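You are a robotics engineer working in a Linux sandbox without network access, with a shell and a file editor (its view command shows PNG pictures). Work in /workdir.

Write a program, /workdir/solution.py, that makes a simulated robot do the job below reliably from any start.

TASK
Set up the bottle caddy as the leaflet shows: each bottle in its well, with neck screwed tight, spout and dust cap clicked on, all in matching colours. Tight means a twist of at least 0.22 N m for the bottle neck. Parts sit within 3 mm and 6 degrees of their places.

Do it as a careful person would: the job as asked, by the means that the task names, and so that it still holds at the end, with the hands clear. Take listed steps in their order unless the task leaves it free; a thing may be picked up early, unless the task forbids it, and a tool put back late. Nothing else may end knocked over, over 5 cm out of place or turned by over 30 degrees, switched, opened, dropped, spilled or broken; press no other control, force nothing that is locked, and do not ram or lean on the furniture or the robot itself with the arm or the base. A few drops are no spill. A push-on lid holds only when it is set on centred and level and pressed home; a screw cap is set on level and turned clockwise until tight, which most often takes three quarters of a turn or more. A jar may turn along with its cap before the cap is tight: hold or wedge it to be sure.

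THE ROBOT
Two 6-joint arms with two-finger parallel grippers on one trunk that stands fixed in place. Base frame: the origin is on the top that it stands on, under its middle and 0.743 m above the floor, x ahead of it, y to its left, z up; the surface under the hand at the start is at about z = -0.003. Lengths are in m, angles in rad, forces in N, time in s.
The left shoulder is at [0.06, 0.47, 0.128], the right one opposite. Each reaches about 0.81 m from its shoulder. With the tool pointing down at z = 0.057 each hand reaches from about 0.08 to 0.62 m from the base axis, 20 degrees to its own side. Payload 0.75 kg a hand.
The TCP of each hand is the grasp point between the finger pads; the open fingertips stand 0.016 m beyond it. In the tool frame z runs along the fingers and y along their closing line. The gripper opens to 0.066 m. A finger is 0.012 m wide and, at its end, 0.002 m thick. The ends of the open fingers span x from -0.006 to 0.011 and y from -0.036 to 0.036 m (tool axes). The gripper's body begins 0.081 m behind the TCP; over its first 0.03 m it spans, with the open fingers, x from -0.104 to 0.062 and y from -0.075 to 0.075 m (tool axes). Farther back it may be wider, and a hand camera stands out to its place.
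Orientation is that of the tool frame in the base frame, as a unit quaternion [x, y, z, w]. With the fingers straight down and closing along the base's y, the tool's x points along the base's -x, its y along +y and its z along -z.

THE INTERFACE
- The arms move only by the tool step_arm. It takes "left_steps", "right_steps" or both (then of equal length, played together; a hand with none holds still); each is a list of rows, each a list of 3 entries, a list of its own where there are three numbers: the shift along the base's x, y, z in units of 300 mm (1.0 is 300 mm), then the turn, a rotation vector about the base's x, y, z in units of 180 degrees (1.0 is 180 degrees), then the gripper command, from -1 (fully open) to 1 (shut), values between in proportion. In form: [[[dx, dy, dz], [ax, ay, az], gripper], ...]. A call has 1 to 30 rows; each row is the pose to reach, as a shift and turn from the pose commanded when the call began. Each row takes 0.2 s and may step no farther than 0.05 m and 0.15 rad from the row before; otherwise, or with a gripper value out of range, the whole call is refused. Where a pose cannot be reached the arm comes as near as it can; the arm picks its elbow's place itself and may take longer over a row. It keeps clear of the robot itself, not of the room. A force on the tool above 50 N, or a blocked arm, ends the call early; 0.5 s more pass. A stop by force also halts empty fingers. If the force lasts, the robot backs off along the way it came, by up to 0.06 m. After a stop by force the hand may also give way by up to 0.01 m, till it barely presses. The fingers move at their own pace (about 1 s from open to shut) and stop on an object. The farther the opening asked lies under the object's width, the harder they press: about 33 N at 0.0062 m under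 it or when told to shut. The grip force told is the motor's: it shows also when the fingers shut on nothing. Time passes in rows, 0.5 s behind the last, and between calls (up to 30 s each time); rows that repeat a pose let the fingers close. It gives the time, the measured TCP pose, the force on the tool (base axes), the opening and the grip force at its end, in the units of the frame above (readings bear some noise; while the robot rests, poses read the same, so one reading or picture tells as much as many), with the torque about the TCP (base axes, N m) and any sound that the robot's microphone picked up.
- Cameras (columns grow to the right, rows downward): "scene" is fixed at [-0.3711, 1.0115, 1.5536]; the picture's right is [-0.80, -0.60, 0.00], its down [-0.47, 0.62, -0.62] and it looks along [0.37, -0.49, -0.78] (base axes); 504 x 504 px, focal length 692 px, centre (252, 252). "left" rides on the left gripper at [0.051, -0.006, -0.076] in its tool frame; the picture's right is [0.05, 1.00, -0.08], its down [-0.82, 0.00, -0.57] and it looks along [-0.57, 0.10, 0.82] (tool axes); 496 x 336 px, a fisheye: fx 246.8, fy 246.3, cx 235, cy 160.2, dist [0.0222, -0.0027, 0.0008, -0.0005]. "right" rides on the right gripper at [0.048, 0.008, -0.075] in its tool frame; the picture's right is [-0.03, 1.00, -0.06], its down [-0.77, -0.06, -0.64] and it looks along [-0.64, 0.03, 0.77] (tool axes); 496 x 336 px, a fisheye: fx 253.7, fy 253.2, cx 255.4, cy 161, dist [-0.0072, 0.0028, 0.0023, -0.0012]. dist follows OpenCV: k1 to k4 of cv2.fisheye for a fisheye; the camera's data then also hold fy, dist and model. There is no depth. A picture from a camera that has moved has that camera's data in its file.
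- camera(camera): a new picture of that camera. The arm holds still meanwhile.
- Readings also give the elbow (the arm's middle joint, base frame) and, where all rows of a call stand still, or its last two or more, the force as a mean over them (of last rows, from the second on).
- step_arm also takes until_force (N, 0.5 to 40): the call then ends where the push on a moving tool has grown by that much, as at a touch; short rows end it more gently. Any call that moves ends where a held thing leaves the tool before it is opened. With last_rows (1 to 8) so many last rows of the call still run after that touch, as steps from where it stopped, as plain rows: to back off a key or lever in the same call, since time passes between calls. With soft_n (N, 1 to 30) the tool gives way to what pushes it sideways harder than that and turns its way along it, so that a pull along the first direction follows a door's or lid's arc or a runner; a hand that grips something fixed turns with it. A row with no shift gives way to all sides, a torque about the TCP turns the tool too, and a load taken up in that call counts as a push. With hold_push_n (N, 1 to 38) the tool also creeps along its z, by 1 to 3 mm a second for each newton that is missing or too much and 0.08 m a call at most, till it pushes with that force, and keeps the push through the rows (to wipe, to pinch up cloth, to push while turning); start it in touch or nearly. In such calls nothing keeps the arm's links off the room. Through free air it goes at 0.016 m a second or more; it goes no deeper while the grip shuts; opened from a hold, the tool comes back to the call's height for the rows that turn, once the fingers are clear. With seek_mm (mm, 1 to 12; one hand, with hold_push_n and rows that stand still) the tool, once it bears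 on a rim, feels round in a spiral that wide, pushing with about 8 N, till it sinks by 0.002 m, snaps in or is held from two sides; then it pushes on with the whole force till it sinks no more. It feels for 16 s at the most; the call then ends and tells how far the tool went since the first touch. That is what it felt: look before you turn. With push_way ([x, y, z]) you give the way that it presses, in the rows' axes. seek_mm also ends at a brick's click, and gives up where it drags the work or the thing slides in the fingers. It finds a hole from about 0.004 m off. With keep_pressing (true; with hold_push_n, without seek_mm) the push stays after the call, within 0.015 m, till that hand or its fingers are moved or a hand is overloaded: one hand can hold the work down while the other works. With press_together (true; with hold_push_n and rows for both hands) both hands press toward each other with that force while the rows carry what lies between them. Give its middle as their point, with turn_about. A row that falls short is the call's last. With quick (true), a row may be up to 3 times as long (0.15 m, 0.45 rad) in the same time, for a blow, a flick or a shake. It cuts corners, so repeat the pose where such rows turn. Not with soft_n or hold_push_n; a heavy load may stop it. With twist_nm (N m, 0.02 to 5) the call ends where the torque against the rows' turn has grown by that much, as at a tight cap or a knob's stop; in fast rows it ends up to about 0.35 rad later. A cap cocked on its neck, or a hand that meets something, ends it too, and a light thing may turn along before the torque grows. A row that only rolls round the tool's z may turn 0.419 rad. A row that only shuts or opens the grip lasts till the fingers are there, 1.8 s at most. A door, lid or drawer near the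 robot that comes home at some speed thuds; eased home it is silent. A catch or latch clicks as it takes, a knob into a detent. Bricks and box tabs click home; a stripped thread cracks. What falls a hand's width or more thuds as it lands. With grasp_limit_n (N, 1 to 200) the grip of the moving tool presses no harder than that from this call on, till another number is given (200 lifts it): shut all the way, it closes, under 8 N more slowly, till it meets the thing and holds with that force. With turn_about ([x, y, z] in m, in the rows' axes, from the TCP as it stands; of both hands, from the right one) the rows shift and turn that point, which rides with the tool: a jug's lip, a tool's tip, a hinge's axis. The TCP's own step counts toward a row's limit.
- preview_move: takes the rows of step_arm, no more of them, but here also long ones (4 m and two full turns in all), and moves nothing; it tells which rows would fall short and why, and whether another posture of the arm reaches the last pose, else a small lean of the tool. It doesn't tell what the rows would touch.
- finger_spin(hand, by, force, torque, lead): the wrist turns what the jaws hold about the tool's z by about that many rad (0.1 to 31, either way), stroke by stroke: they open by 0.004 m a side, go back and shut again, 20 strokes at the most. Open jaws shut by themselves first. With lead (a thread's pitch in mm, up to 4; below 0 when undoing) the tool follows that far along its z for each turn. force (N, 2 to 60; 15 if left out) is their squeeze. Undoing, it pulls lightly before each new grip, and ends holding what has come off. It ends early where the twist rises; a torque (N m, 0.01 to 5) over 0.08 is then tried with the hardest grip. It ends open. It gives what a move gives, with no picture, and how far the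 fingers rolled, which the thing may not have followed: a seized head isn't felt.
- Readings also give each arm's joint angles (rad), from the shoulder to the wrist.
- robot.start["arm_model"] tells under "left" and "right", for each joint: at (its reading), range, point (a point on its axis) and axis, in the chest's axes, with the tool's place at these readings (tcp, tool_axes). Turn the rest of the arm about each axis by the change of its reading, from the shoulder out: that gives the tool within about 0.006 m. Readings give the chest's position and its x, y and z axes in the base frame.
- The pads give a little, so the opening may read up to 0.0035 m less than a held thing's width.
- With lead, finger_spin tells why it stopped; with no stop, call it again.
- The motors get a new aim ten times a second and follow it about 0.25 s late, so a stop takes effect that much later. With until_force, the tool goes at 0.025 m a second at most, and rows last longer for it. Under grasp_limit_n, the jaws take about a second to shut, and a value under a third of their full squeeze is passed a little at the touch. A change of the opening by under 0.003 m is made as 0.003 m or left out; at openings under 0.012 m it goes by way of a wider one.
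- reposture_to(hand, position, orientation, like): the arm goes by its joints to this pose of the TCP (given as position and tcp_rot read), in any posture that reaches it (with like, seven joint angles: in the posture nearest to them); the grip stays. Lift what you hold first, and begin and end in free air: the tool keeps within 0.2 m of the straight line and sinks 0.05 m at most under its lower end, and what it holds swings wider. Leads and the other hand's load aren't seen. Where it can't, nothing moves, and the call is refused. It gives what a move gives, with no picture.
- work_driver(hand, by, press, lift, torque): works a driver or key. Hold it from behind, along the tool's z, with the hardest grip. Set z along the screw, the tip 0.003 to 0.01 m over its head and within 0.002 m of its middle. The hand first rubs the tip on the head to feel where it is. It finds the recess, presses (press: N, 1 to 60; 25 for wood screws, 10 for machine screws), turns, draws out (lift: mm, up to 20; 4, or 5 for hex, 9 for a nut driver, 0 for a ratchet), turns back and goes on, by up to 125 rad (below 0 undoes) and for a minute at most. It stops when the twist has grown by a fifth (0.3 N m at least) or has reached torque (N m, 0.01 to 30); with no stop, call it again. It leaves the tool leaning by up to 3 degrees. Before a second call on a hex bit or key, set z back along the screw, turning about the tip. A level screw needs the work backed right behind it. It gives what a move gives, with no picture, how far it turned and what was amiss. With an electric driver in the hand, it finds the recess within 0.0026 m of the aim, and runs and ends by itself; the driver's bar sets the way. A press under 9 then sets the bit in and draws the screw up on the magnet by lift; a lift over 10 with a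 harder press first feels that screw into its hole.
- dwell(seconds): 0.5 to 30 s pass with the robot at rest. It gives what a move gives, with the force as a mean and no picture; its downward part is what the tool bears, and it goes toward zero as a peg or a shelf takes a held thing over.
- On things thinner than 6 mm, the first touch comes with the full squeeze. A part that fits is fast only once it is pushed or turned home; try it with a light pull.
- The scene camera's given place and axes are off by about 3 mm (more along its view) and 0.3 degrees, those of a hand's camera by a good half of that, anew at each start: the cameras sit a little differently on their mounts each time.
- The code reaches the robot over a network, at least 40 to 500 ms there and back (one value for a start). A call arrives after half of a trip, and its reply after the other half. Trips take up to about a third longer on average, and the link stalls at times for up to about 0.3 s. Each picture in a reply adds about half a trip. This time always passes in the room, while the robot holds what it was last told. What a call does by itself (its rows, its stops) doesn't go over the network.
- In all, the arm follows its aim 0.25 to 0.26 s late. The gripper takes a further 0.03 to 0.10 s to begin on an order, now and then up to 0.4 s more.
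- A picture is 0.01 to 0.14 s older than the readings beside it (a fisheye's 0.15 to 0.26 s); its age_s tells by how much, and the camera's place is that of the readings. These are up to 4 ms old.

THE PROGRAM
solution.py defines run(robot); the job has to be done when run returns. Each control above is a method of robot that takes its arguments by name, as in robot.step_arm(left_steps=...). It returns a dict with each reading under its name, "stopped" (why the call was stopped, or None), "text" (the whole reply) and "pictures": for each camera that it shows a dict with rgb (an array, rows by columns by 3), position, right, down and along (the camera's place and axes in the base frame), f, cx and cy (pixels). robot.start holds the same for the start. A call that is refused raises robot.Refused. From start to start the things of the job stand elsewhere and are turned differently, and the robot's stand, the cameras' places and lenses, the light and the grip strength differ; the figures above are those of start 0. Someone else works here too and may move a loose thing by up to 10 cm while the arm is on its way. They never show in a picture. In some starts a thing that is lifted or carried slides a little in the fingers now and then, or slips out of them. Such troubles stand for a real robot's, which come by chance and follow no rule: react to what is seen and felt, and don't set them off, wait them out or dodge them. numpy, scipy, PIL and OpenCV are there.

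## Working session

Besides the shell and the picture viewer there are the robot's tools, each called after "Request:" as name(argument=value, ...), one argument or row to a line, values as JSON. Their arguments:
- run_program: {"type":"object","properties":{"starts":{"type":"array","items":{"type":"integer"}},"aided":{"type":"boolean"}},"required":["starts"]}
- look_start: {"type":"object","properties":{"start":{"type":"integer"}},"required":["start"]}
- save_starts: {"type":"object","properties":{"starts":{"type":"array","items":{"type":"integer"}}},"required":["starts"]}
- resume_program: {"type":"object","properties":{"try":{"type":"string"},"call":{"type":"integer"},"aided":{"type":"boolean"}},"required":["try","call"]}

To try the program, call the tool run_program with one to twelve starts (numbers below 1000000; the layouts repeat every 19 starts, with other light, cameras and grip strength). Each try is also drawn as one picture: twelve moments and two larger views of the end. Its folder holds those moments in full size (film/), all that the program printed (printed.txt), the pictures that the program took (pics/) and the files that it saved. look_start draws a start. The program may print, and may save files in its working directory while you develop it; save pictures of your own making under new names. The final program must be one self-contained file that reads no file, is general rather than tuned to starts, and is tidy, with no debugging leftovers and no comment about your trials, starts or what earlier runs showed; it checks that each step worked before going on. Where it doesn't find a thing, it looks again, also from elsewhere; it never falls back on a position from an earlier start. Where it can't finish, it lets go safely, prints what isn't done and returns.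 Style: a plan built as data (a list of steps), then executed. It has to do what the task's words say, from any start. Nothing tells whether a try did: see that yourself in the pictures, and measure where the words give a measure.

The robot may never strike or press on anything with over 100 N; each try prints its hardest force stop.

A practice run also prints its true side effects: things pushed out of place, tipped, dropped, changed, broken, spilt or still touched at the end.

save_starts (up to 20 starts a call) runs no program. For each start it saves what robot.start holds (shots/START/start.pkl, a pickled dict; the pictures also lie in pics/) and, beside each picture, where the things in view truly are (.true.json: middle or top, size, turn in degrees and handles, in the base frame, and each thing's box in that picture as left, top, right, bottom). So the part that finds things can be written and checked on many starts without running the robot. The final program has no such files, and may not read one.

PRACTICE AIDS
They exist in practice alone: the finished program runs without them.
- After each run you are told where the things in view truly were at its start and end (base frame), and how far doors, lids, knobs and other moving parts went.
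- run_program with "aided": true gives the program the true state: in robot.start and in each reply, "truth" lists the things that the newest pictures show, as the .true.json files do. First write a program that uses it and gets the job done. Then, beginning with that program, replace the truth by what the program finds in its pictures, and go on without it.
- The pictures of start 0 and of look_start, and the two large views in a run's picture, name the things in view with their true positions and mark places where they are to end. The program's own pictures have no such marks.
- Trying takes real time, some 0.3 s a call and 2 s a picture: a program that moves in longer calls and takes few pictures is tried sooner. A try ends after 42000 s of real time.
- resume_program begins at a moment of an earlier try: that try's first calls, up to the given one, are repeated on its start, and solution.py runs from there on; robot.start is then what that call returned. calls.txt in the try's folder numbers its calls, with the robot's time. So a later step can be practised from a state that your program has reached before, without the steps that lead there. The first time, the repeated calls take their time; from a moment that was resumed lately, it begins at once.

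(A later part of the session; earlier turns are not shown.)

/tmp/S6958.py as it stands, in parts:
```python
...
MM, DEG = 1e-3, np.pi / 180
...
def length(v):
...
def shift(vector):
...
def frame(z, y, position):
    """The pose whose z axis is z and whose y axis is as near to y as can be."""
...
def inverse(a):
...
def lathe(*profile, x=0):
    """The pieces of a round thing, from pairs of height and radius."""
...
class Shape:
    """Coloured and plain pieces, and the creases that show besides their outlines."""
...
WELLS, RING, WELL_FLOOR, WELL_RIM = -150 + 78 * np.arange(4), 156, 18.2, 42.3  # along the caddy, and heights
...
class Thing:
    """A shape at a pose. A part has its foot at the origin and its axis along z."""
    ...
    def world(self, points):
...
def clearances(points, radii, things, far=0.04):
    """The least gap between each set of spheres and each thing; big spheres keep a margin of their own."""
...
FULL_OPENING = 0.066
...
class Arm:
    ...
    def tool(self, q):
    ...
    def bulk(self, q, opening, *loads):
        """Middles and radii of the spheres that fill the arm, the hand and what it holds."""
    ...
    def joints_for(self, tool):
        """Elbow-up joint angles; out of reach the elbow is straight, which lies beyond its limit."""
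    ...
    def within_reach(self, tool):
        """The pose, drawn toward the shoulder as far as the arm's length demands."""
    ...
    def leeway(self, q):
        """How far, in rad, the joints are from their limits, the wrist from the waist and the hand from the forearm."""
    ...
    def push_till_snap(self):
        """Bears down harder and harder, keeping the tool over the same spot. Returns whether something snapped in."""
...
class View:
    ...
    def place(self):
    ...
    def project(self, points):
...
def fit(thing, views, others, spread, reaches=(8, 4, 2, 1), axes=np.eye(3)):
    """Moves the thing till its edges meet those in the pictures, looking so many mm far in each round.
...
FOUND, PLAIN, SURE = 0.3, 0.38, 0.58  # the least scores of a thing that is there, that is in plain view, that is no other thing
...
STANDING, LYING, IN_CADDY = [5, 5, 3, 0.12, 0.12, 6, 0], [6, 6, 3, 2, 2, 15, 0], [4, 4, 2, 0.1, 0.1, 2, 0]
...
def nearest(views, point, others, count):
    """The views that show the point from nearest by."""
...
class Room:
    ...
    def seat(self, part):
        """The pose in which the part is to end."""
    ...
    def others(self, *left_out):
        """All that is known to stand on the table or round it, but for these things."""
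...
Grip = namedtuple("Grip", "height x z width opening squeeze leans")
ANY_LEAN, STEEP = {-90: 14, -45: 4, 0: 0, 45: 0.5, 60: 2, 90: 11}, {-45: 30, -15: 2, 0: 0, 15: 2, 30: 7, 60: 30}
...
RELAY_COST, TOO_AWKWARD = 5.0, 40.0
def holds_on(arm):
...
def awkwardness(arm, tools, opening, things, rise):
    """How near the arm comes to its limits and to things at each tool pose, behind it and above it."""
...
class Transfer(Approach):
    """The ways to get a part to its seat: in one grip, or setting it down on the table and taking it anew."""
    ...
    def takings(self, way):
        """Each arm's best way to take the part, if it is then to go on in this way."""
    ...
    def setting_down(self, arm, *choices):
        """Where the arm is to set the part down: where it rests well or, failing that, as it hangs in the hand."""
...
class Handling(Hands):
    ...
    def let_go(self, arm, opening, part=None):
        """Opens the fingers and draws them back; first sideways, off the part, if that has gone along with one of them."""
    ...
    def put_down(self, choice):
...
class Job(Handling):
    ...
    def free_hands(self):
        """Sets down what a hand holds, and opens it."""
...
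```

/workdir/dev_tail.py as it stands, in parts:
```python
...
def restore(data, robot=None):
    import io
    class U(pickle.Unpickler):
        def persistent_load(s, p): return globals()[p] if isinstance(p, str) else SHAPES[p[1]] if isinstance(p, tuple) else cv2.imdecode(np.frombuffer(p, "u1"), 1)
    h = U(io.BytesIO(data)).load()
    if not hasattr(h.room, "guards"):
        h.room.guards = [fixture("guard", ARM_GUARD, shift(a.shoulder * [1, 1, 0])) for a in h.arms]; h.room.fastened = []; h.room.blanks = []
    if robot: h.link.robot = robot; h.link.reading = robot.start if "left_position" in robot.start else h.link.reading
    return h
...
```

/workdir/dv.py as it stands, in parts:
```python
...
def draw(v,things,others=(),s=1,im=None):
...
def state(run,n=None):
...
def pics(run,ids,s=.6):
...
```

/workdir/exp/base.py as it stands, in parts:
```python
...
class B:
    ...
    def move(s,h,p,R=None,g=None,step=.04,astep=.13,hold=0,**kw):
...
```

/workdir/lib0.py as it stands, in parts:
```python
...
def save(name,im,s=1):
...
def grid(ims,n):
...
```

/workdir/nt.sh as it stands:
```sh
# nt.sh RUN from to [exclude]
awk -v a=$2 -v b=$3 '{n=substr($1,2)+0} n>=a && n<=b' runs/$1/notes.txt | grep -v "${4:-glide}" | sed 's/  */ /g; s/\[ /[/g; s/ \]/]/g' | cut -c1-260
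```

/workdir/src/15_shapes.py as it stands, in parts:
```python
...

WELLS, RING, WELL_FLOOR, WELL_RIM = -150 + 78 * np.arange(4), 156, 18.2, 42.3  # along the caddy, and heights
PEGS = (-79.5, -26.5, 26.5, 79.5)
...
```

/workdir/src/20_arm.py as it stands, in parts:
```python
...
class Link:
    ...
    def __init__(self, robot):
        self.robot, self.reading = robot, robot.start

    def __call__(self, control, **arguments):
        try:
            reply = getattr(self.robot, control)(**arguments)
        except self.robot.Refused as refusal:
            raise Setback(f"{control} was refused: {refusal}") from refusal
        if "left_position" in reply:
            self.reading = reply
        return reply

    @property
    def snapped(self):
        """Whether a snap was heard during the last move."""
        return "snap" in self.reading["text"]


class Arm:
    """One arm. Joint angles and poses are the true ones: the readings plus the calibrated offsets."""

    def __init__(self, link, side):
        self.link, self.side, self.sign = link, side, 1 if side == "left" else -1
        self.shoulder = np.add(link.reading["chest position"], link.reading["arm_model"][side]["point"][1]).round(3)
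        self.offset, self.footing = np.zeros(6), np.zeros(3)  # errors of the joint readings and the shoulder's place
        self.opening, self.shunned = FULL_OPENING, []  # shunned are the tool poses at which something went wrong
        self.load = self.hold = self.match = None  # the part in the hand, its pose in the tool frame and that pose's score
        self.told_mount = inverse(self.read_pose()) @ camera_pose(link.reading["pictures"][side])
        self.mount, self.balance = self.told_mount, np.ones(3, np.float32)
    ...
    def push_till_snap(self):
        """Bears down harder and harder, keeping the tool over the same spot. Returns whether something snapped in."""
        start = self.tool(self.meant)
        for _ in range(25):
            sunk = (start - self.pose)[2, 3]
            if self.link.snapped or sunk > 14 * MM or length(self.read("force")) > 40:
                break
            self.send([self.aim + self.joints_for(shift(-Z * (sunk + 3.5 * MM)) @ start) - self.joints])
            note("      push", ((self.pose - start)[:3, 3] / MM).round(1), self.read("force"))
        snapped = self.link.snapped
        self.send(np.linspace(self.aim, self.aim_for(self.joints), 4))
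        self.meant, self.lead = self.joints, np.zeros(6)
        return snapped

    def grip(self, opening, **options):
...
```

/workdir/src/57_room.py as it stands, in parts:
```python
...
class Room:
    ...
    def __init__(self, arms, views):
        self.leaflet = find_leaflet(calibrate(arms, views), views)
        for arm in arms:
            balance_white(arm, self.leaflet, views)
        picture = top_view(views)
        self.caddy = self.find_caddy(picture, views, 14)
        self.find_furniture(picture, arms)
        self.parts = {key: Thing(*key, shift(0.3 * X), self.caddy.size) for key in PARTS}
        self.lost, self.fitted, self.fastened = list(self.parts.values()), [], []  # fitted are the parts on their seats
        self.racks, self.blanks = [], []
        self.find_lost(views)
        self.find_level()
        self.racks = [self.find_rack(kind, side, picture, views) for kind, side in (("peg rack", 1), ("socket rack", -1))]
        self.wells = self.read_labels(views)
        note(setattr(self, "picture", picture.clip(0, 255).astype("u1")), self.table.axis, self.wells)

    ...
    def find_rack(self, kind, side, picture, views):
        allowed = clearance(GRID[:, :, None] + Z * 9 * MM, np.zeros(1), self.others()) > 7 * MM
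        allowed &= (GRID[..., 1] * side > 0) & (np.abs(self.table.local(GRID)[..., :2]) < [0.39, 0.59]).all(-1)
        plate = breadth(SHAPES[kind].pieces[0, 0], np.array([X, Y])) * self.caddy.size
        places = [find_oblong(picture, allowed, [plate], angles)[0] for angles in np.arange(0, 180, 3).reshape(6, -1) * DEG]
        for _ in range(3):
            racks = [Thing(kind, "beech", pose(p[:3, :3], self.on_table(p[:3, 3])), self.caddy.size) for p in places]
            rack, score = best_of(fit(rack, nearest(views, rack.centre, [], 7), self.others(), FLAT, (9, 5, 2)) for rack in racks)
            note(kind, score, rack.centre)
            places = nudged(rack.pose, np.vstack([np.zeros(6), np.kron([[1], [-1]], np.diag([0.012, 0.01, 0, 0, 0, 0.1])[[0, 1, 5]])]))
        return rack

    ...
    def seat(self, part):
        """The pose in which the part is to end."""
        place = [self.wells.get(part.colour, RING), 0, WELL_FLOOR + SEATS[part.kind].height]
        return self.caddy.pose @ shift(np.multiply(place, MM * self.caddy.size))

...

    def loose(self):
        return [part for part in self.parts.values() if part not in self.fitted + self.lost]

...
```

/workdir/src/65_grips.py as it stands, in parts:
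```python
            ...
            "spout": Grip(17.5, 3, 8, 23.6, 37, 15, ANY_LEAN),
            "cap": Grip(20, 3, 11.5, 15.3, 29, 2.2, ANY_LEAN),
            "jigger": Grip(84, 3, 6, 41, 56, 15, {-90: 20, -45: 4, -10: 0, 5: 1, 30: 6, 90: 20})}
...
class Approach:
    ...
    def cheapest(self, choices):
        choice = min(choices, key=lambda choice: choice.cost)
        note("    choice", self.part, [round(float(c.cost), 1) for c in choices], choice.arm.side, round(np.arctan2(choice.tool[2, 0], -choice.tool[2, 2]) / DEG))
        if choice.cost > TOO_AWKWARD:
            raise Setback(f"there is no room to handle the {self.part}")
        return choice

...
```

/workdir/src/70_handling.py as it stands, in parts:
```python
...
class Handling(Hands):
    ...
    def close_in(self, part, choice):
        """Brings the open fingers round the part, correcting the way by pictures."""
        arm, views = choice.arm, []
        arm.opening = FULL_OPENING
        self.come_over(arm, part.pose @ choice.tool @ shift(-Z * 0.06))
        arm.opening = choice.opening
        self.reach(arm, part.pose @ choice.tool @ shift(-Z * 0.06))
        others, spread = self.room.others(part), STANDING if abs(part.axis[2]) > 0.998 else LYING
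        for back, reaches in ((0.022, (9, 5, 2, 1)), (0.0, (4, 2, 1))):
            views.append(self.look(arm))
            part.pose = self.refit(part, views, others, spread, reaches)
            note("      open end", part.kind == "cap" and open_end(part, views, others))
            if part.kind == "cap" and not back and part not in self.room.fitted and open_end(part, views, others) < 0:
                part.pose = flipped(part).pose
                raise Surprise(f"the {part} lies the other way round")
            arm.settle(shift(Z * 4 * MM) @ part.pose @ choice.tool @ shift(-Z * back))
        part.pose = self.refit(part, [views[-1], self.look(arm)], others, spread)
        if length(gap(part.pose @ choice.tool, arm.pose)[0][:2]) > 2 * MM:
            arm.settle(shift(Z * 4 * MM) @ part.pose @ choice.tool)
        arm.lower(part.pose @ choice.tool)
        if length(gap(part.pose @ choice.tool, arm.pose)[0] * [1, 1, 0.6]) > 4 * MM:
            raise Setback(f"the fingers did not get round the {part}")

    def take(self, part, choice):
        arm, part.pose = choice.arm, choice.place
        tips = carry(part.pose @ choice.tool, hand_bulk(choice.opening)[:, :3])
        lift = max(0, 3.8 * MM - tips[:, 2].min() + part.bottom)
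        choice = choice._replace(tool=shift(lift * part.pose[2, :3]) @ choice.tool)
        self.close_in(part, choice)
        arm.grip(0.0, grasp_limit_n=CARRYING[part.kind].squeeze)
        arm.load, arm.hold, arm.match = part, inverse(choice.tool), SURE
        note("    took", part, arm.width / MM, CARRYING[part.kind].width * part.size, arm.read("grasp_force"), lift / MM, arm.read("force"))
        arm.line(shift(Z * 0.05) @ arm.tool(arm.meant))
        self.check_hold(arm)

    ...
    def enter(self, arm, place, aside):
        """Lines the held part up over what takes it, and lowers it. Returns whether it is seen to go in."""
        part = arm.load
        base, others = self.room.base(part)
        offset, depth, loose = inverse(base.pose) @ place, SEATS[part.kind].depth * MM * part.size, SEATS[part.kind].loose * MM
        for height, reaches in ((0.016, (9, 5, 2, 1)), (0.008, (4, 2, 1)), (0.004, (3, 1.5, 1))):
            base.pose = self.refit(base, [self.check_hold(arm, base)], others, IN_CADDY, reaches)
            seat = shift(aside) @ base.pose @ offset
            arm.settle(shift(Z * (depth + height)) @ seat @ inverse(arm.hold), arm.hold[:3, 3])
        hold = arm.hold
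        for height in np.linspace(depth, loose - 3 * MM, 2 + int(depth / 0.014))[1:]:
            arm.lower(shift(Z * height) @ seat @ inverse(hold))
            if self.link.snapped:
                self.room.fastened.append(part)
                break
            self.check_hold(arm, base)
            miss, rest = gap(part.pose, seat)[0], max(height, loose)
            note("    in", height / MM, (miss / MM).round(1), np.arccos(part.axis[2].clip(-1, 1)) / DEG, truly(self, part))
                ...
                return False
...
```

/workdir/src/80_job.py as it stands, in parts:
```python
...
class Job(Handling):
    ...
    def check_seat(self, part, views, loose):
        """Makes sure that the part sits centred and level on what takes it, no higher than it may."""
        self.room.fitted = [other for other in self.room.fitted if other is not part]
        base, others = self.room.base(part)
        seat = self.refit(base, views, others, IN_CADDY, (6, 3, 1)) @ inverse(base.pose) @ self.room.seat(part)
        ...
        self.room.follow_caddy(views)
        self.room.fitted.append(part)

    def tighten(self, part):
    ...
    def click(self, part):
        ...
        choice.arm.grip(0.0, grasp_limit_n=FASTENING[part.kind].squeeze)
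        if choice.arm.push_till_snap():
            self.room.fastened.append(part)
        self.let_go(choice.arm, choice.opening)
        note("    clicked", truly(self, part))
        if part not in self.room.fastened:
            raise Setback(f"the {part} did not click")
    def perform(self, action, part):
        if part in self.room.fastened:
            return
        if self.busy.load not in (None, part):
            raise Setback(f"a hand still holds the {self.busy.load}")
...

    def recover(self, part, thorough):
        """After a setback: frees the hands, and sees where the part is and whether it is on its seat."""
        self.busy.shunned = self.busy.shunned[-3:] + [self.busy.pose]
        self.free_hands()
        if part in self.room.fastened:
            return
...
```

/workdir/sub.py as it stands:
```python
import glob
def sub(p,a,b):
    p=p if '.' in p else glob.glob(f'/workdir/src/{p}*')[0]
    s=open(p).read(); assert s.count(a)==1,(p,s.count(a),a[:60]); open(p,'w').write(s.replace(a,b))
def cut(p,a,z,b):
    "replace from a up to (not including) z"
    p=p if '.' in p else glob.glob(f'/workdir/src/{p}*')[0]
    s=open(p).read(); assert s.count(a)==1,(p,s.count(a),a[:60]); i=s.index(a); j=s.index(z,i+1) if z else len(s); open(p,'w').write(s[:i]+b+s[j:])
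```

```bash
cd /workdir && cat > /tmp/a.py <<'E'
from dv import *
save('a',grid(pics('028_start6',[349,352,354,941,946,951],.7)+pics('028_start4',[1166,1168,1170],.7),3))
E
./py /tmp/a.py; sh nt.sh 028_start6 933 940; sh nt.sh 028_start6 940 960 "refit\|open"; sh nt.sh 028_start4 1174 1330 | grep "choice\|STEP"
```

```text
[933] robot: step_arm ['heard: snap']
[933] push [-0.8 0.1 -3.3] [-4.9 -5.2 10.6]
[937] clicked ([('bottle', [314, -17, 66], 0), ('neck', [314, -17, 128], 0), ('spout', [314, -17, 164], 0)], array([321.8, -17.8, 167.8]))
[937] STEP insert yellow spout checkpoint 937
[937] choice yellow spout [inf, 13.7, inf, 9.4] right 90
[940] glide 7 [-0.1 2.1 0.3] [3.8 -0. -1. 1.3 -0.6 0.7]
[942] glide 6 [-1.1 1.4 1.1] [3. -5.9 6.1 0.9 -3.5 0.2]
[945] settle 2 [-1. 0.5 2.1]
[947] glide 4 [2.7 -1.1 1.2] [-1.1 -2.4 0.1 -6.7 -10.8 5.4]
[950] settle 2 [2. 1.1 2.7]
[952] glide 2 [-3.7 -0.6 -2.1] [-1.8 0.5 7. 6.7 6.4 -0.]
[955] settle 2 [0.5 -0.2 1.]
[956] glide 2 [2.1 1.2 2.5] [-1.7 -4.2 -1.6 8.1 -6.6 -8.1]
[956] lower 1.043 [2.1 1.2 3.5] [-1.7 0.3 1.2]
[957] glide 2 [4.1 1.6 5.3] [-1.8 -7.8 -5.8 8.1 -7.6 -8.8]
[957] lower -2.455 [4.1 1.6 2.9] [-0.9 -1.3 2.4]
[958] glide 2 [4.8 1.8 5.6] [-1.7 -6.7 -8.7 8.1 -6.7 -8.8]
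[958] lower -5.309 [4.8 1.8 0.3] [0. -0.1 2.9]
[958] SETBACK insert yellow spout the fingers did not get round the yellow spout
[959] glide 20 [3. 3.6 6.2] [2.5 -3.4 -13.8 6.7 -3.2 -7.6]
[1174] STEP insert yellow cap checkpoint 1174
[1174] choice yellow cap [47.7, inf, 43.4, inf] left -82
[1180] STEP insert red cap checkpoint 1180
[1180] choice red cap [7.2, inf] left 68
[1231] STEP click red cap checkpoint 1231
[1231] choice red cap [5.5, 1.1] right 0
[1254] STEP insert yellow cap checkpoint 1254
[1254] choice yellow cap [38.9, inf, 42.6, inf] left 60
[1316] STEP click yellow cap checkpoint 1316
[1316] choice yellow cap [15.4, 0.6] right 0
```

View /workdir/v/a.png

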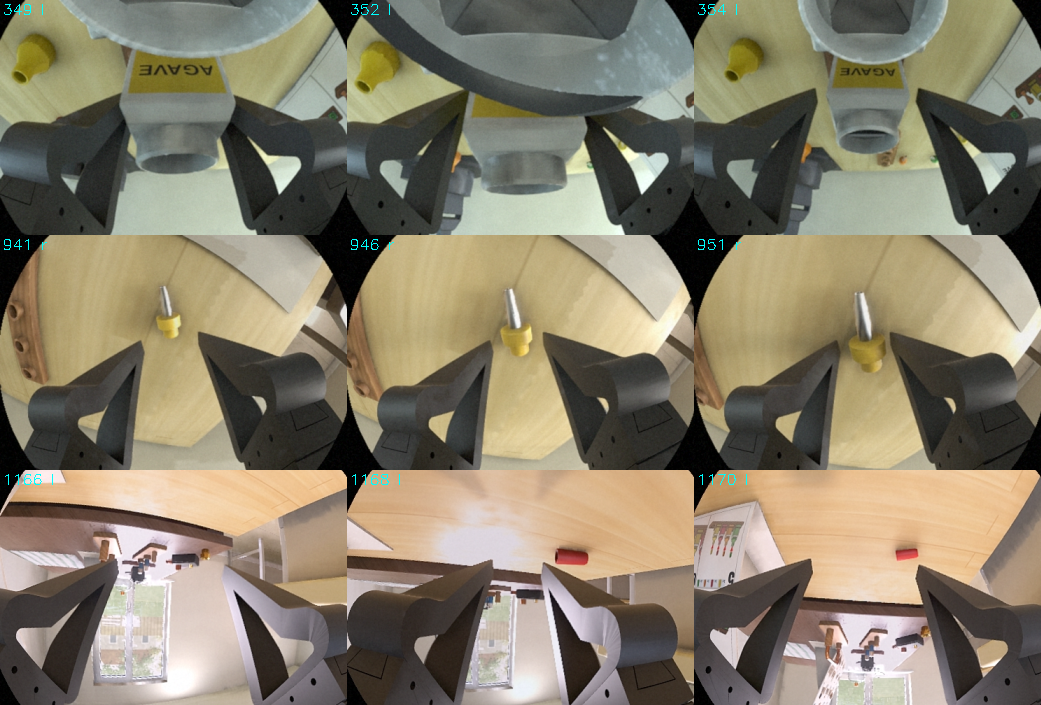

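```bash
cd /workdir && cat > exp/why.py <<'E'
from dv import *
def explain(h,part,c,things,rise=.06):
    arm=c.arm; tools=(c.place@c.tool)[None]
    ways = np.stack([tools, tools @ shift(-Z * rise / 2), tools @ shift(-Z * rise), shift(Z * rise / 2) @ tools, shift(Z * rise) @ tools], 1)
    q = arm.joints_for(arm.within_reach(ways))
    short = length((arm.within_reach(ways) - ways)[..., :3, 3])/MM
    gaps = clearances(*arm.bulk(q, c.opening), things)[0]
    print(part,arm.side,'cost',round(c.cost,1),'own',awkwardness(arm,tools,c.opening,things,rise).round(1),'lean',round(np.arctan2(c.tool[2, 0], -c.tool[2, 2]) / DEG),'q',q[0,0].round(2),'leeway',arm.leeway(q)[0].round(2),'short',short[0].round(0),'roll',tools[0,2,1].round(2),'toolz',tools[0,:3,2].round(2),
      [(t.kind,(g/MM).round(0).astype(int).tolist()) for t,g in zip(things,gaps.T) if g.min()<4*MM])
if __name__=='__main__':
    h=state(sys.argv[1],int(sys.argv[2])); part=h.room.parts[sys.argv[3],sys.argv[4]]; print(part.centre,part.axis)
    T=Transfer(h.room,h.arms,part)
    for c in T.takings(T.fitting)+T.takings(T.relaying):
        if np.isfinite(c.cost): explain(h,part,c,T.things)
E
./py exp/why.py 028_start4 1174 cap yellow; ./py exp/why.py 028_start4 1254 cap yellow; ./py exp/why.py 028_start6 1420 cap orange; sh nt.sh 028_start4 1254 1285
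```

```text
[0.1969 0.4677 0.0039] [ 0.2346 -0.9721 -0.0028]
yellow cap left cost 47.7 own [39.4] lean -60 q [-0.45  0.    2.53  0.27  1.15  0.77] leeway [0.47 0.54 0.63 0.5  0.53] short [0. 0. 0. 0. 0.] roll -0.26 toolz [-0.34  0.44 -0.84] [('table', [-7, 18, 40, 23, 40]), ('guard', [-6, 12, 26, 2, 6]), ('peg rack', [2, 21, 36, 30, 40])]
yellow cap left cost 43.4 own [35.3] lean -82 q [-0.12 -0.19  2.61  0.04  1.01  1.21] leeway [0.39 0.43 0.47 0.4  0.4 ] short [0. 0. 0. 0. 0.] roll -0.26 toolz [-0.28  0.07 -0.96] [('table', [-6, 23, 40, 24, 40]), ('guard', [-5, 7, 20, -1, 5])]
[0.1971 0.4675 0.0038] [ 0.2533 -0.9674 -0.0068]
yellow cap left cost 38.9 own [35.8] lean 60 q [-0.42 -0.01  2.53  0.28  1.16 -2.36] leeway [0.47 0.54 0.63 0.5  0.52] short [0. 0. 0. 0. 0.] roll 0.26 toolz [-0.34  0.43 -0.83] [('table', [-7, 18, 40, 23, 40]), ('guard', [-5, 13, 27, 2, 6])]
yellow cap left cost 42.6 own [34.3] lean -82 q [-0.11 -0.19  2.61  0.04  1.01  1.19] leeway [0.39 0.43 0.47 0.4  0.4 ] short [0. 0. 0. 0. 0.] roll -0.26 toolz [-0.28  0.07 -0.96] [('table', [-6, 23, 40, 24, 40]), ('guard', [-5, 7, 21, -1, 5])]
[ 0.4153  0.0262 -0.0006] [-0.996   0.0529 -0.0726]
orange cap left cost 740.5 own [727.6] lean 90 q [-0.92  0.86  0.94  0.06  1.3  -0.88] leeway [0.33 0.37 0.39 0.36 0.38] short [0. 0. 0. 0. 0.] roll 0.0 toolz [ 0.07 -0.   -1.  ] [('table', [-4, 26, 40, 26, 40]), ('bottle', [-16, -7, 13, -6, 15]), ('bottle', [-4, 6, 23, 6, 26]), ('neck', [-5, -9, 1, -8, 4]), ('spout', [-14, -6, -13, -5, -12]), ('spout', [-6, 2, -3, 3, -2]), ('cap', [1, 21, 40, 21, 40])]
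orange cap right cost 557.6 own [543.5] lean 90 q [0.92 0.86 0.97 0.1  1.06 0.92] leeway [0.33 0.4  0.46 0.36 0.38] short [0. 0. 0. 0. 0.] roll 0.26 toolz [ 0.08  0.25 -0.96] [('table', [-8, 21, 40, 22, 40]), ('bottle', [-2, 6, 21, 3, 23]), ('bottle', [-15, -7, 9, -5, 17]), ('neck', [1, -12, -5, -8, 3]), ('spout', [-4, 3, 2, 2, -3]), ('spout', [-10, -6, -7, -4, -6]), ('spout', [1, 6, 12, 9, 27]), ('cap', [-3, 18, 40, 16, 37])]
orange cap left cost 69.0 own [60.5] lean 105 q [-0.78  0.88  0.94 -0.33  1.31 -0.6 ] leeway [0.31 0.35 0.37 0.35 0.37] short [0. 0. 0. 0. 0.] roll -0.26 toolz [-0.2  -0.24 -0.95] [('table', [-8, 20, 40, 22, 40]), ('leaflet', [3, 13, 24, 18, 33]), ('bottle', [-2, 12, 36, 10, 31]), ('spout', [26, 13, -1, 10, -7])]
orange cap right cost 54.0 own [45.6] lean 105 q [0.84 1.07 0.58 0.31 1.42 0.82] leeway [0.12 0.16 0.1  0.12 0.08] short [0. 0. 0. 0. 4.] roll 0.26 toolz [-0.18  0.26 -0.95] [('table', [-8, 20, 40, 22, 40]), ('leaflet', [-2, 6, 15, 13, 29]), ('bottle', [3, 17, 40, 15, 37]), ('spout', [28, 19, 10, 13, 2]), ('spout', [15, 17, 40, 15, -3])]
[1254] clicked ([('bottle', [298, -41, 74], 0), ('neck', [298, -41, 144], 0), ('spout', [298, -41, 185], 0), ('cap', [298, -41, 201], 0)], array([294.6, -43.6, 205.]))
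[1254] STEP insert yellow cap checkpoint 1254
[1254] choice yellow cap [38.9, inf, 42.6, inf] left 60
[1260] refit yellow cap 1 0.66 [-1. 0.6 -1.5] [0.6 0.1 0.3] #293
[1260] open end 0.4317
[1263] settle 2 [0. -0.4 0.3]
[1264] refit yellow cap 2 0.68 [0.5 -0.7 1.6] [0.3 0. 0.3] #294
[1264] open end 0.5758
[1268] settle 2 [0.5 -0.8 0.1]
[1269] refit yellow cap 2 0.85 [-0.1 0.4 -0.1] [-0.2 -0.2 0.4] #295
[1270] lower 0.07326 [-0.6 0.2 0.] [1. -0.6 4.3]
[1271] took yellow cap 15.6 16.78 2.3 4.135 [2.2 -0.9 -0.9]
[1273] hold yellow cap 0.77 [0.2 0.8 0.6] [0.3 0.9 0.5] #296
[1279] hold yellow cap 0.83 [-0.5 0.1 1.2] [0.1 -0.9 0.2] #297
[1279] refit yellow bottle 1 0.71 [0.4 -0.6 -1.7] [-0. -0. -0.9] #298
[1283] settle 2 [-0.5 0.1 -0.8]
[1284] hold yellow cap 0.76 [-0.5 0.1 1.] [0.1 -1. 0.2] #299
[1284] refit yellow bottle 1 0.77 [-0.7 -0.1 -0.4] [0. -0. -0.1] #300
```

```bash
cd /workdir && cat exp/lu.py; python3 exp/ins.py bottle 028_start0 028_start4 028_start9 028_start6 | cut -c1-220; python3 exp/ins.py jigger 028_start0 028_start4 028_start9 028_start6 | cut -c1-250
```

```text
"true offset (tool-x-level, tool-y, height) and tilt of the held part over its base at the last picture before lowering; true motion in hand"
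from dv import *
import re
BASE={'neck':'bottle','spout':'neck','cap':'spout'}
for run in sys.argv[1:]:
    N=open(f'runs/{run}/notes.txt').read().split('\n'); h=state(run); st,L=readlog(run); out=[]; ids=[]; fresh=False
    def at(i):
        o=L[i-1][2]; a=h.arms[L[i-1][1]['camera']=='right']; h.link.reading=next(l[2] for l in L[i-1::-1] if 'left_position' in l[2]); return a.pose,o.get('truth',[])
    def mine(i,k):
        T,tr=at(i); c=[t for t in tr if t['name'].endswith(k) and length(t['centre']-T[:3,3])<.05]; return (T,c[0],tr) if c else None
    for l in N:
        m=re.match(r'\[(\d+)\]\s+(took|hold|lower|refit) ?(\w+)? ?(\w+)?',l)
        if not m: continue
        if m[2]=='took': fresh=False; ids=[]; name=m[3][0]+' '+m[4]; k=m[4]
        if m[2]=='hold': ids.append(int(m[1]))
        if m[2]=='refit' and ids and int(m[1])==ids[-1]: fresh=True
        if m[2]=='lower' and fresh:
            fresh=False; M=[x for x in (mine(i,k) for i in ids) if x]
            if not M: continue
            loc=np.array([carry(inverse(T),np.array(t['centre'])) for T,t,_ in M])/MM; T,t,tr=M[-1]; s=f"{ids[-1]} {name} tilt {t['tilt']}"
            b=[x for x in tr if x['name'].endswith(BASE.get(k,'?')) and length(np.subtract(x['centre'],t['centre'])[:2])<.025]
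            if b: s+=f" off {(np.subtract(t['centre'],b[0]['centre'])@frame(-Z,T[:3,1],0*Z)[:3,:2]/MM).round().astype(int)}"
            out.append(s)
    print(run,' | '.join(out))
== 028_start0
[86] green l0 w47.4/48.3 h.7(0.0,-1.7,0d) h.51(0.3,1.3,2d) h.51 h.53 h.42 IN[-0.2 -0.5 10.9]t2 h.45 IN[-0. -0.4 11.2]t1 h.51(0.2,1.1,1d) h.52 h.54 h.57 IN[0. -0. 28.9]t1 h.61(0.3,2.1,-1d) h.83(-0.0,3.0,-0d) h.79 h.71(-0.
[165] orange l0 w47.4/48.3 h.7(0.2,-1.2,-0d) h.79 h.82 h.82 h.81 IN[2. -1.2 21.5]t0 h.82 h.84 h.84 h.8 IN[0.5 -0.8 22.]t0 h.8 h.82 h.84 h.76 IN[1.2 -0.6 11.8]t0 h.76 IN[1.4 -0.6 0.7]t0 S0.85
[252] red l0 w47.4/48.3 h.7(-1.2,-1.7,0d) h.73(0.5,-1.1,-0d) h.74 h.73 h.72 IN[0.4 0.7 12.]t0 h.8 IN[0.8 0.7 2.2]t0 S0.85
[306] yellow l15 w47.4/48.3 h.55(0.4,-1.4,1d) h.81 h.81 h.81 h.71 IN[0.7 0.1 11.3]t0 h.65 IN[0.9 -1. 0.9]t1 S0.59
== 028_start4
[108] green l0 w51/51.6 h.76(0.2,-1.2,0d) h.72 h.72 h.73 h.68 IN[1.4 -0.7 11.6]t0 h.64 IN[1.5 -0.8 -0.2]t0 S0.86
[159] orange l0 w51/51.6 h.73 h.75 h.79 h.78 h.73 IN[1.2 0. 12.6]t0 h.67 IN[1. 0.1 1.5]t0 S0.85
[219] red l7 w51/51.6 h.79(0.0,-2.1,-0d) h.82 h.83 h.81 h.79 IN[2.2 -2.1 24.]t1 h.83 h.83 h.81 h.81 IN[0.8 -0.8 24.2]t1 h.82 h.81 h.82 h.82 IN[1.4 -0.1 10.7]t1 h.79 IN[1.4 -0.4 1.7]t1 S0.53
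[320] yellow r7 w51/51.6 h.77(1.1,-0.4,0d) h.82 h.82 h.82 h.76 IN[0.2 0.2 12.2]t0 h.71 IN[0.5 -0. 1.7]t0 S0.7
== 028_start9
[111] green l0 w48.3/49.0 h.79(-1.1,-0.8,0d) h.72 h.74 h.72 h.67 IN[-0. 0.1 10.7]t0 h.62 IN[-0.1 -0.4 -1.2]t0 S0.83
[150] orange l0 w48.3/49.0 h.7 h.71 h.73 h.73 h.62 IN[1.1 -0.4 9.8]t1 h.68 IN[1. -0.4 4.2]t1 S0.82
[202] red l7 w48.3/49.0 h.35(0.4,1.4,2d) h.46(-0.3,1.3,2d) h.48(-0.1,1.8,-0d) h.49 h.39 IN[-0. 0.1 19.]t2 h.44(-0.1,1.7,0d) IN[0.1 -0.2 17.5]t2 h.51 h.51 h.52 h.48 IN[-0.6 0.2 16.4]t2 h.49(-0.1,1.6,-0d) IN[-0.2 0.2 14.7]
[302] yellow l45 w48.3/49.0 h.53(-0.2,-2.3,-2d) h.7 h.76 h.76 h.78 IN[1.1 -2.4 25.6]t3 h.8 h.77 h.81 h.76 IN[-1.7 -0.3 22.8]t2 h.77 h.72 h.72 h.74 IN[-0.8 2.2 11.]t2 h.75 IN[1. 1.3 1.3]t1 S0.76
== 028_start6
[106] green l0 w44.7/45.6 h.73(0.2,-2.0,-0d) h.83(0.3,-1.1,-0d) h.82 h.82 h.79 IN[0.2 1.3 10.4]t0 h.76 IN[0.4 1. 0.5]t0 S0.82
[163] orange r7 w44.7/45.6 h.86 h.86 h.85 h.87 h.88 IN[1.4 1.4 20.7]t1 h.86 h.86 h.83 h.85 IN[-0.4 0.8 9.7]t1 h.83 IN[-0.4 0.9 2.1]t1 S0.66
[246] red l7 w45/45.6 h.74(-0.3,-2.7,-0d) h.81 h.79 h.79 h.81 IN[0.8 -3.6 23.]t1 h.82 h.82 h.8 h.79 IN[0.2 -0.9 10.8]t0 h.8 IN[0.1 -0.9 2.4]t0 S0.73
[320] yellow l-22 w44.7/45.6 h.67(-0.4,-1.5,1d) h.67 h.67 h.66 h.64(1.1,-0.9,1d) IN[1.3 1.6 9.9]t2 h.49 IN[0.7 1.4 -0.5]t0 SETBACK S0.76
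== 028_start0
[1448] copper r-22 w41/41.6 h.61 h.52(1.2,-0.9,1d) h.52 h.5 h.57 IN[-0.1 2.5 10.5]t1 h.51 h.52 h.53 h.57 IN[1.9 3.7 9.8]t2 h.52(0.2,-1.1,-1d) h.54 h.52 h.56 IN[1.1 1.7 10.4]t1 h.53 h.53(-0.1,-1.3,-2d) h.51 h.54 IN[2.5 1.6 0.4]t3 S0.7
== 028_start4
[1361] copper r-22 w43.4/44.3 h.63 h.66 h.63 h.64 h.66 IN[0.9 0.6 -2.4]t1 S0.69
== 028_start9
[2011] copper r-22 w42/42.1 h.56 h.54 h.59 h.6 h.59 IN[0.9 0.8 11.7]t1 h.58 h.56 h.62 h.55 IN[0.5 2.3 11.2]t0 h.53 h.54 h.58 h.56 IN[0.9 2.3 11.2]t0 h.56(0.8,-1.5,0d) h.56 h.6 h.6(-0.0,-1.1,1d) IN[1.6 -0.1 1.7]t1 S0.75
== 028_start6
[1804] copper l30 w39/39.2 h.78 h.76 [1836] copper r-22 w38.2/39.2 h.7(-1.1,-0.4,-1d) h.67 h.64 h.66 h.66 IN[1.7 0.8 1.7]t3 S0.69
```

```bash
cd /workdir && cat > /tmp/a.py <<'E'
from dv import *
h=state('028_start9'); V=h.overview; c=h.room.caddy; ims=[]
for pt in ([WELLS[1],0,35],[RING-25,0,30]):
    p=c.world(np.array(pt)*MM)
    for v in nearest(V,p,[],3):
        f,s=fit(c,[v],h.room.others(c),IN_CADDY,(3,2,1))
        t=Thing('x','x',shift(p-Z*.03),1,Shape([],lathe((0,50),(60,50))))
        r=.075*v.focal[0]/length(p-v.eye); sc=210/r; im=draw(v,[f],[],sc); ims.append(cv2.getRectSubPix(im,(420,420),tuple(((v.project(p)+.5)*sc).round()+.5)))
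save('a',grid(ims,3))
E
./py /tmp/a.py
```

```text
(no output)
```

View /workdir/v/a.png

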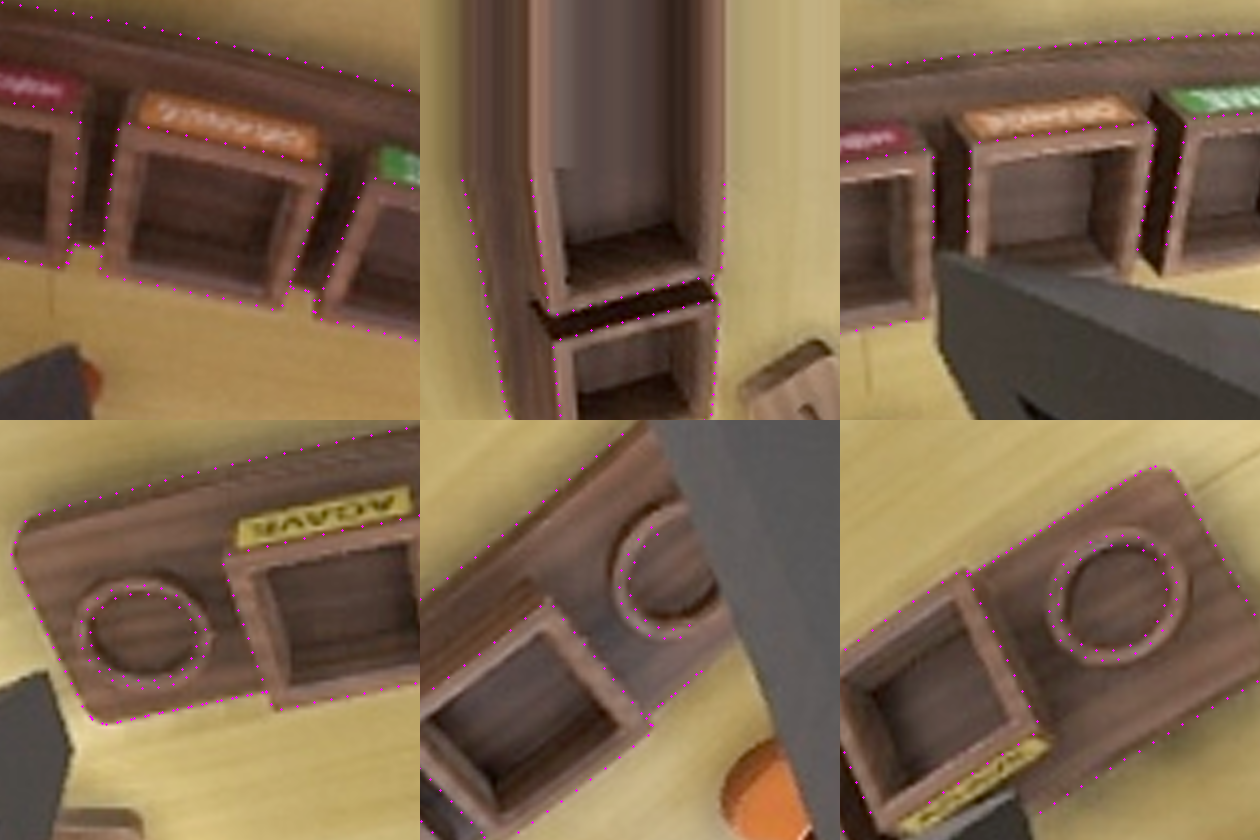

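```bash
cd /workdir && cp -r src /tmp/src028 && cat > /tmp/e.py <<'E'
from sub import *
# snaps
sub('20','''        self.robot, self.reading = robot, robot.start
''','''        self.robot, self.reading = robot, robot.start
        self.workpiece, self.clicked = None, set()  # the part that is worked on, and those that were heard to snap home
''')
sub('20','''            self.reading = reply
        return reply
''','''            self.reading = reply
        if "snap" in reply["text"] and self.workpiece and self.workpiece.kind in ("spout", "cap"):
            self.clicked.add(self.workpiece)
        return reply
''')
cut('20','''        """Whether a snap was heard during the last move."""''','\n\nclass Arm','''        return self.workpiece in self.clicked
''')
sub('20','''"""Bears down harder and harder, keeping the tool over the same spot. Returns whether something snapped in."""''','''"""Bears down harder and harder, keeping the tool over the same spot, and then eases off."""''')
sub('20','''        snapped = self.link.snapped
''','')
sub('20','''        return snapped
''','')
sub('57','self.lost, self.fitted, self.fastened = list(self.parts.values()), [], []  #','self.lost, self.fitted = list(self.parts.values()), []  #')
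sub('57','''        self.racks, self.blanks = [], []
''','''        self.racks, self.blanks = [], []  # blanks are the places where a part was looked for in vain
        self.setbacks, self.misses = Counter(), Counter()  # for each part: steps that failed, and tries to set it in
''')
sub('80','''        if choice.arm.push_till_snap():
            self.room.fastened.append(part)
''','''        choice.arm.push_till_snap()
''')
sub('80','if part not in self.room.fastened:','if not self.link.snapped:')
sub('80','''        if part in self.room.fastened:
            return
        if self.busy''','''        self.link.workpiece = part
        if self.link.snapped:
            return self.free_hands()
        if self.busy''')
sub('80','''        if part in self.room.fastened:
            return
''','''        if self.link.snapped:
            part.pose = self.room.seat(part)
            return self.room.count_fitted(part, True)
''')
sub('80','''        self.room.fitted = [other for other in self.room.fitted if other is not part]
        if thorough''','''        self.room.count_fitted(part, False)
        if thorough''')
sub('80','''        self.room.fitted = [other for other in self.room.fitted if other is not part]
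''','''        self.room.count_fitted(part, False)
''')
sub('80','        self.room.fitted.append(part)\n','        self.room.count_fitted(part, True)\n')
sub('57','''    def loose(self):''','''    def count_fitted(self, part, on_seat):
        self.fitted = [other for other in self.fitted if other is not part] + [part] * on_seat

    def loose(self):''')
cut('80','''            for _ in range(3):
                if holds_on(arm):''','''    def recover''','''            if arm.load in self.link.clicked:
                arm.load = None
            for _ in range(3):
                if holds_on(arm):
                    with suppress(Setback):
                        self.put_down(Transfer(self.room, self.arms, arm.load).setting_down(arm))
            if not holds_on(arm) and arm.opening == 0:
                with suppress(Setback):
                    self.let_go(arm, min(FULL_OPENING, arm.width + 0.014))

''')
# seats
sub('15','''WELLS, RING, WELL_FLOOR, WELL_RIM = -150 + 78 * np.arange(4), 156, 18.2, 42.3  # along the caddy, and heights''','''WELLS, RING, WELL_FLOOR, WELL_RIM = -150 + 78 * np.arange(4), 155.6, 18.2, 42.3  # along the caddy, and heights
WELL_SETBACK = 1  # the labels on their fronts make the wells lie this far behind the middle of their outlines'''.replace('WELL_SETBACK','BEHIND_LABEL'))
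sub('57','RING), 0, WELL_FLOOR','RING), BEHIND_LABEL, WELL_FLOOR')
# grips
sub('65','''"cap": Grip(20, 3, 11.5, 15.3, 29, 2.2, ANY_LEAN),''','''"cap": Grip(20, 3, 11.5, 15.3, 29, 2.2, {-90: 16, -45: 6, 0: 2, 15: 1.5, 25: 4, 37: 3, 45: 0, 53: 0, 68: 3, 90: 12}),''')
sub('65','if choice.cost > TOO_AWKWARD:','if choice.cost > TOO_AWKWARD * (1 + self.room.setbacks[self.part] / 2):')
sub('80','''        self.busy.shunned = self.busy.shunned[-3:] + [self.busy.pose]
''','''        self.busy.shunned = self.busy.shunned[-3:] + [self.busy.pose]
        self.room.setbacks[part] += 1
''')
# handling
sub('70','[1, 1, 0.6]) > 4 * MM','[1, 1, 0.9]) > 6 * MM')
sub('70','''        arm.load, arm.hold, arm.match = part, inverse(choice.tool), SURE
''','''        axis, foot = (inverse(arm.pose) @ part.pose)[:3, 2:].T * [1, 0, 1]  # the pads centre the part and turn it their way
        arm.load, arm.hold, arm.match = part, frame(axis, Y, foot), SURE
''')
E
PYTHONPATH=. python3 /tmp/e.py; sed -i 's/; h.room.fastened = \[\]; h.room.blanks = \[\]/; h.room.blanks = []\n    if not hasattr(h.link, "clicked"):\n        h.link.clicked, h.link.workpiece, h.room.setbacks, h.room.misses = set(getattr(h.room, "fastened", [])), None, Counter(), Counter()/' dev_tail.py; python3 exp/ins.py cap 028_start6 028_start9 | cut -c1-700; python3 exp/ins.py bottle 028_start9 | sed -n 4p;  python3 exp/ins.py bottle 028_start0 | sed -n 2p; cat exp/hdata.py exp/hfit2.py
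```

```text
== 028_start6
[202] red l7 w48.3/49.0 h.35(0.4,1.4,2d) h.46(-0.3,1.3,2d) h.48(-0.1,1.8,-0d) h.49 h.39 IN[-0. 0.1 19.]t2 h.44(-0.1,1.7,0d) IN[0.1 -0.2 17.5]t2 h.51 h.51 h.52 h.48 IN[-0.6 0.2 16.4]t2 h.49(-0.1,1.6,-0d) IN[-0.2 0.2 14.7]t2 h.61(-0.3,3.2,0d) h.74(-0.1,3.3,-0d) h.88(-0.5,3.4,0d) h.84 IN[1.1 -0.5 5.4]t1 h.84 IN[1.1 -1.1 4.1]t1 S0.83
[86] green l0 w47.4/48.3 h.7(0.0,-1.7,0d) h.51(0.3,1.3,2d) h.51 h.53 h.42 IN[-0.2 -0.5 10.9]t2 h.45 IN[-0. -0.4 11.2]t1 h.51(0.2,1.1,1d) h.52 h.54 h.57 IN[0. -0. 28.9]t1 h.61(0.3,2.1,-1d) h.83(-0.0,3.0,-0d) h.79 h.71(-0.0,1.1,0d) IN[1.2 -1.5 10.7]t1 h.69 IN[1.3 -1.3 1.3]t0 S0.83
"collect grasp episodes: views before the grip, reading at the grip, hold views"
from dv import *
import re
S.ECHO=False; E=[]
for run in sys.argv[1:]:
    N=open(f'runs/{run}/notes.txt').read().split('\n'); st,L=readlog(run); cp=None; ep=None; refs=[]; eps=[]
    for l in N:
        w=l.split()
        if len(w)<3 or not w[0].startswith('['): continue
        try: i=int(w[0][1:-1])
        except: continue
        if w[1]=='STEP': cp=i if 'checkpoint' in l else None; ep=None
        if w[1]=='choice': lean=float(w[-1])
        if w[1]=='refit': refs.append(i)
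        if w[1]=='took': ep=dict(run=run,cp=cp,i=i,key=(w[3],w[2]),lean=lean,before=refs[-3:],holds=[],bases=[],after=[]); eps.append(ep); low=False
        if ep and w[1]=='hold': ep['after' if low else 'holds'].append(i)
        if ep and w[1]=='refit' and not low and ep['holds'][-1:]==[i]: ep['bases'].append(i)
        if ep and w[1]=='lower': low=True
    for e in eps:
        if e['key'][0]=='bottle': continue
        h=state(run,e['cp']); h.overview=None; h.room.picture=None; ids=e['before']+e['holds']+e['after']; V=viewsof(run,h,min(ids),max(ids)); e['V']={i:V[i] for i in ids}; e['room']=h.room
        a=V[ids[0]].arm; h.link.reading=L[e['i']-1][2]; e['tool']=a.pose; h.link.reading=L[e['i']-2][2] if 'left_position' in L[e['i']-2][2] else h.link.reading; e['tool0']=a.pose; E.append(e)
pickle.dump(E,open('/tmp/eps.pkl','wb')); print(len(E))
import sys; sys.path.insert(0,'exp')
from hfit import *
BASE={'neck':'bottle','spout':'neck','cap':'spout'}
TOP={'neck':SHAPES['bottle'],'spout':stacked('neck'),'cap':stacked('spout')}; TOP2={**TOP,'cap':stacked('neck','spout')}
res={}
for e in E:
    k=e['key'][0]
    if k not in BASE or not e['bases']: continue
    p,H,nom=prior(e); R=e['room']; base,others=R.base(p); txt=''
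    for i in e['holds']:
        v=e['V'][i]; q=p.at(v.tool@H)
        if k=='cap': q.shape=squashed(p.shape,np.clip(1-v.width/(15.3*MM*p.size),0,.4))
        f,sc=fit(q,[v],[base] if i in e['bases'] else [],IN_HAND,(4,2,1,.6),v.tool[:3,:3]); H=inverse(v.tool)@f.pose; v.load=p; v.hold=H
        if i not in e['bases']: continue
        first=i==e['bases'][0]; base,sb=fit(base,[v],others,IN_CADDY,(9,5,2,1) if first else (4,2,1))
        t,b=tr(v,k,f.centre),tr(v,BASE[k],f.centre-Z*.05)
        if not t or not b or length(t['centre']-f.centre)>.02 or length((b['centre']-f.centre)[:2])>.03: continue
        hb=(SEATS[BASE[k]].height*MM+SHAPES[BASE[k]].height/2)*Z; A=frame(-Z,v.tool[:3,1],0*Z)[:3,:3]
        def top(sh,sp,r=(3,1.5,1)): x=base.at(base.pose); x.shape=sh[k]; return fit(x,[v],others,sp,r)[0]
        var=dict(full=base,tilt=fit(base,[v],others,[3,3,2,1.5,1.5,2,0],(3,1.5,1))[0],top=top(TOP,[2,2,.5,0,0,0,0]),top2=top(TOP2,[2,2,.5,0,0,0,0]),top2z=top(TOP2,[2,2,2,0,0,0,0]))
        for n,x in var.items(): res.setdefault((k,n),[]).append(((f.centre-x.world(hb))-np.subtract(t['centre'],b['centre']))@A/MM)
        txt=f"{e['run'][-2:]} {i} l{e['lean']:.0f} s{sc:.2f} tilt {np.arccos(f.axis[2])/DEG:.1f}/{t['tilt']} "+' '.join(str(res[k,n][-1][:2].round(1)) for n in var)
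    if k=='cap' and txt: print(txt)
for k,r in res.items(): print(k,len(r),np.mean(r,0).round(2),np.std(r,0).round(2))Traceback (most recent call last):
  File "/workdir/exp/ins.py", line 13, in <module>
    if w[1]=='took': line+=f"{w[0]} {name} {lean} w{w[4]}/{w[5][:4]} "
                                            ^^^^
NameError: name 'lean' is not defined. Did you mean: 'len'?
```

```bash
cd /workdir && grep -n "fastened\|clicked\|BEHIND_LABEL" src/*.py dev_tail.py | cut -c1-170; cat exp/hfit.py | head -20; sed -i "s/if e\['key'\]\[0\]=='bottle': continue/pass/" exp/hdata.py; time ./py exp/hdata.py 028_start0 028_start9 028_start6; ls -la /tmp/eps.pkl
```

```text
src/15_shapes.py:85:BEHIND_LABEL = 1  # the labels on their fronts make the wells lie this far behind the middle of their outlines
src/15_shapes.py:106:# and how much higher it rests till it is fastened.
src/20_arm.py:30:        self.workpiece, self.clicked = None, set()  # the part that is worked on, and those that were heard to snap home
src/20_arm.py:40:            self.clicked.add(self.workpiece)
src/20_arm.py:45:        return self.workpiece in self.clicked
src/57_room.py:245:        place = [self.wells.get(part.colour, RING), BEHIND_LABEL, WELL_FLOOR + SEATS[part.kind].height]
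src/70_handling.py:126:                self.room.fastened.append(part)
src/80_job.py:94:        note("    clicked", truly(self, part))
src/80_job.py:113:            if arm.load in self.link.clicked:
dev_tail.py:36:    if not hasattr(h.link, "clicked"):
dev_tail.py:37:        h.link.clicked, h.link.workpiece, h.room.setbacks, h.room.misses = set(getattr(h.room, "fastened", [])), None, Counter(), Counter()
from dv import *
S.ECHO=False
E=pickle.load(open('/tmp/eps.pkl','rb'))
def prior(e):
    p=e['room'].parts[e['key']]; p.shape=SHAPES[p.kind]; g=CARRYING[p.kind]
    nom=shift(np.array([g.x,0,g.z])*MM)@turn(Y,np.pi-e['lean']*DEG)@shift(-Z*g.height*MM*p.size)
    V=[e['V'][i] for i in e['before']]; q=p.at(e['tool0']@nom); sp=STANDING if q.axis[2]>.98 else LYING
    if q.axis[2]>.98: q.pose=frame(Z,q.pose[:3,1],q.pose[:3,3])
    q,s=fit(q,V[:2],[],sp,(6,3,2,1)); q,s=fit(q,V[1:],[],sp,(4,2,1)); H=inverse(e['tool'])@q.pose
    return p,frame(H[:3,2]*[1,0,1],Y,H[:3,3]*[1,0,1]),nom
def tr(v,k,near): return min((t for t in v.truth if t['name'].endswith(k)),key=lambda t:length(t['centre']-near),default=None)
if __name__=='__main__':
  C=[(e,*prior(e)) for e in E if e['key'][0]=='cap']
  for a in (.5,.8,1.,1.3):
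    for off in (15.1,15.5,15.9):
        R=[]
        for e,p,H,nom in C:
            for i in e['holds'][:2]:
                v=e['V'][i]; s=1-v.width/(off*MM*p.size); oval=np.diag([1,1,1,1,1,1-s])+a*s*np.outer(np.eye(6)[5],np.eye(6)[3]); q=p.at(v.tool@H); q.shape=Shape(p.shape.pieces/MM@oval,[],p.shape.folds/MM@oval,2)
                f,sc=fit(q,[v],[],IN_HAND,(4,2,1,.6),v.tool[:3,:3]); R.append([sc,*((f.centre-q.centre)@v.tool[:3,:3]/MM),(gap(f.pose,q.pose)[1]@v.tool[:3,:3]/DEG)[1]])
63
-rw-r--r-- 1 agent agent 314813529 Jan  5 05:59 /tmp/eps.pkl
real	0m17.546s
user	0m16.196s
sys	0m1.067s
```

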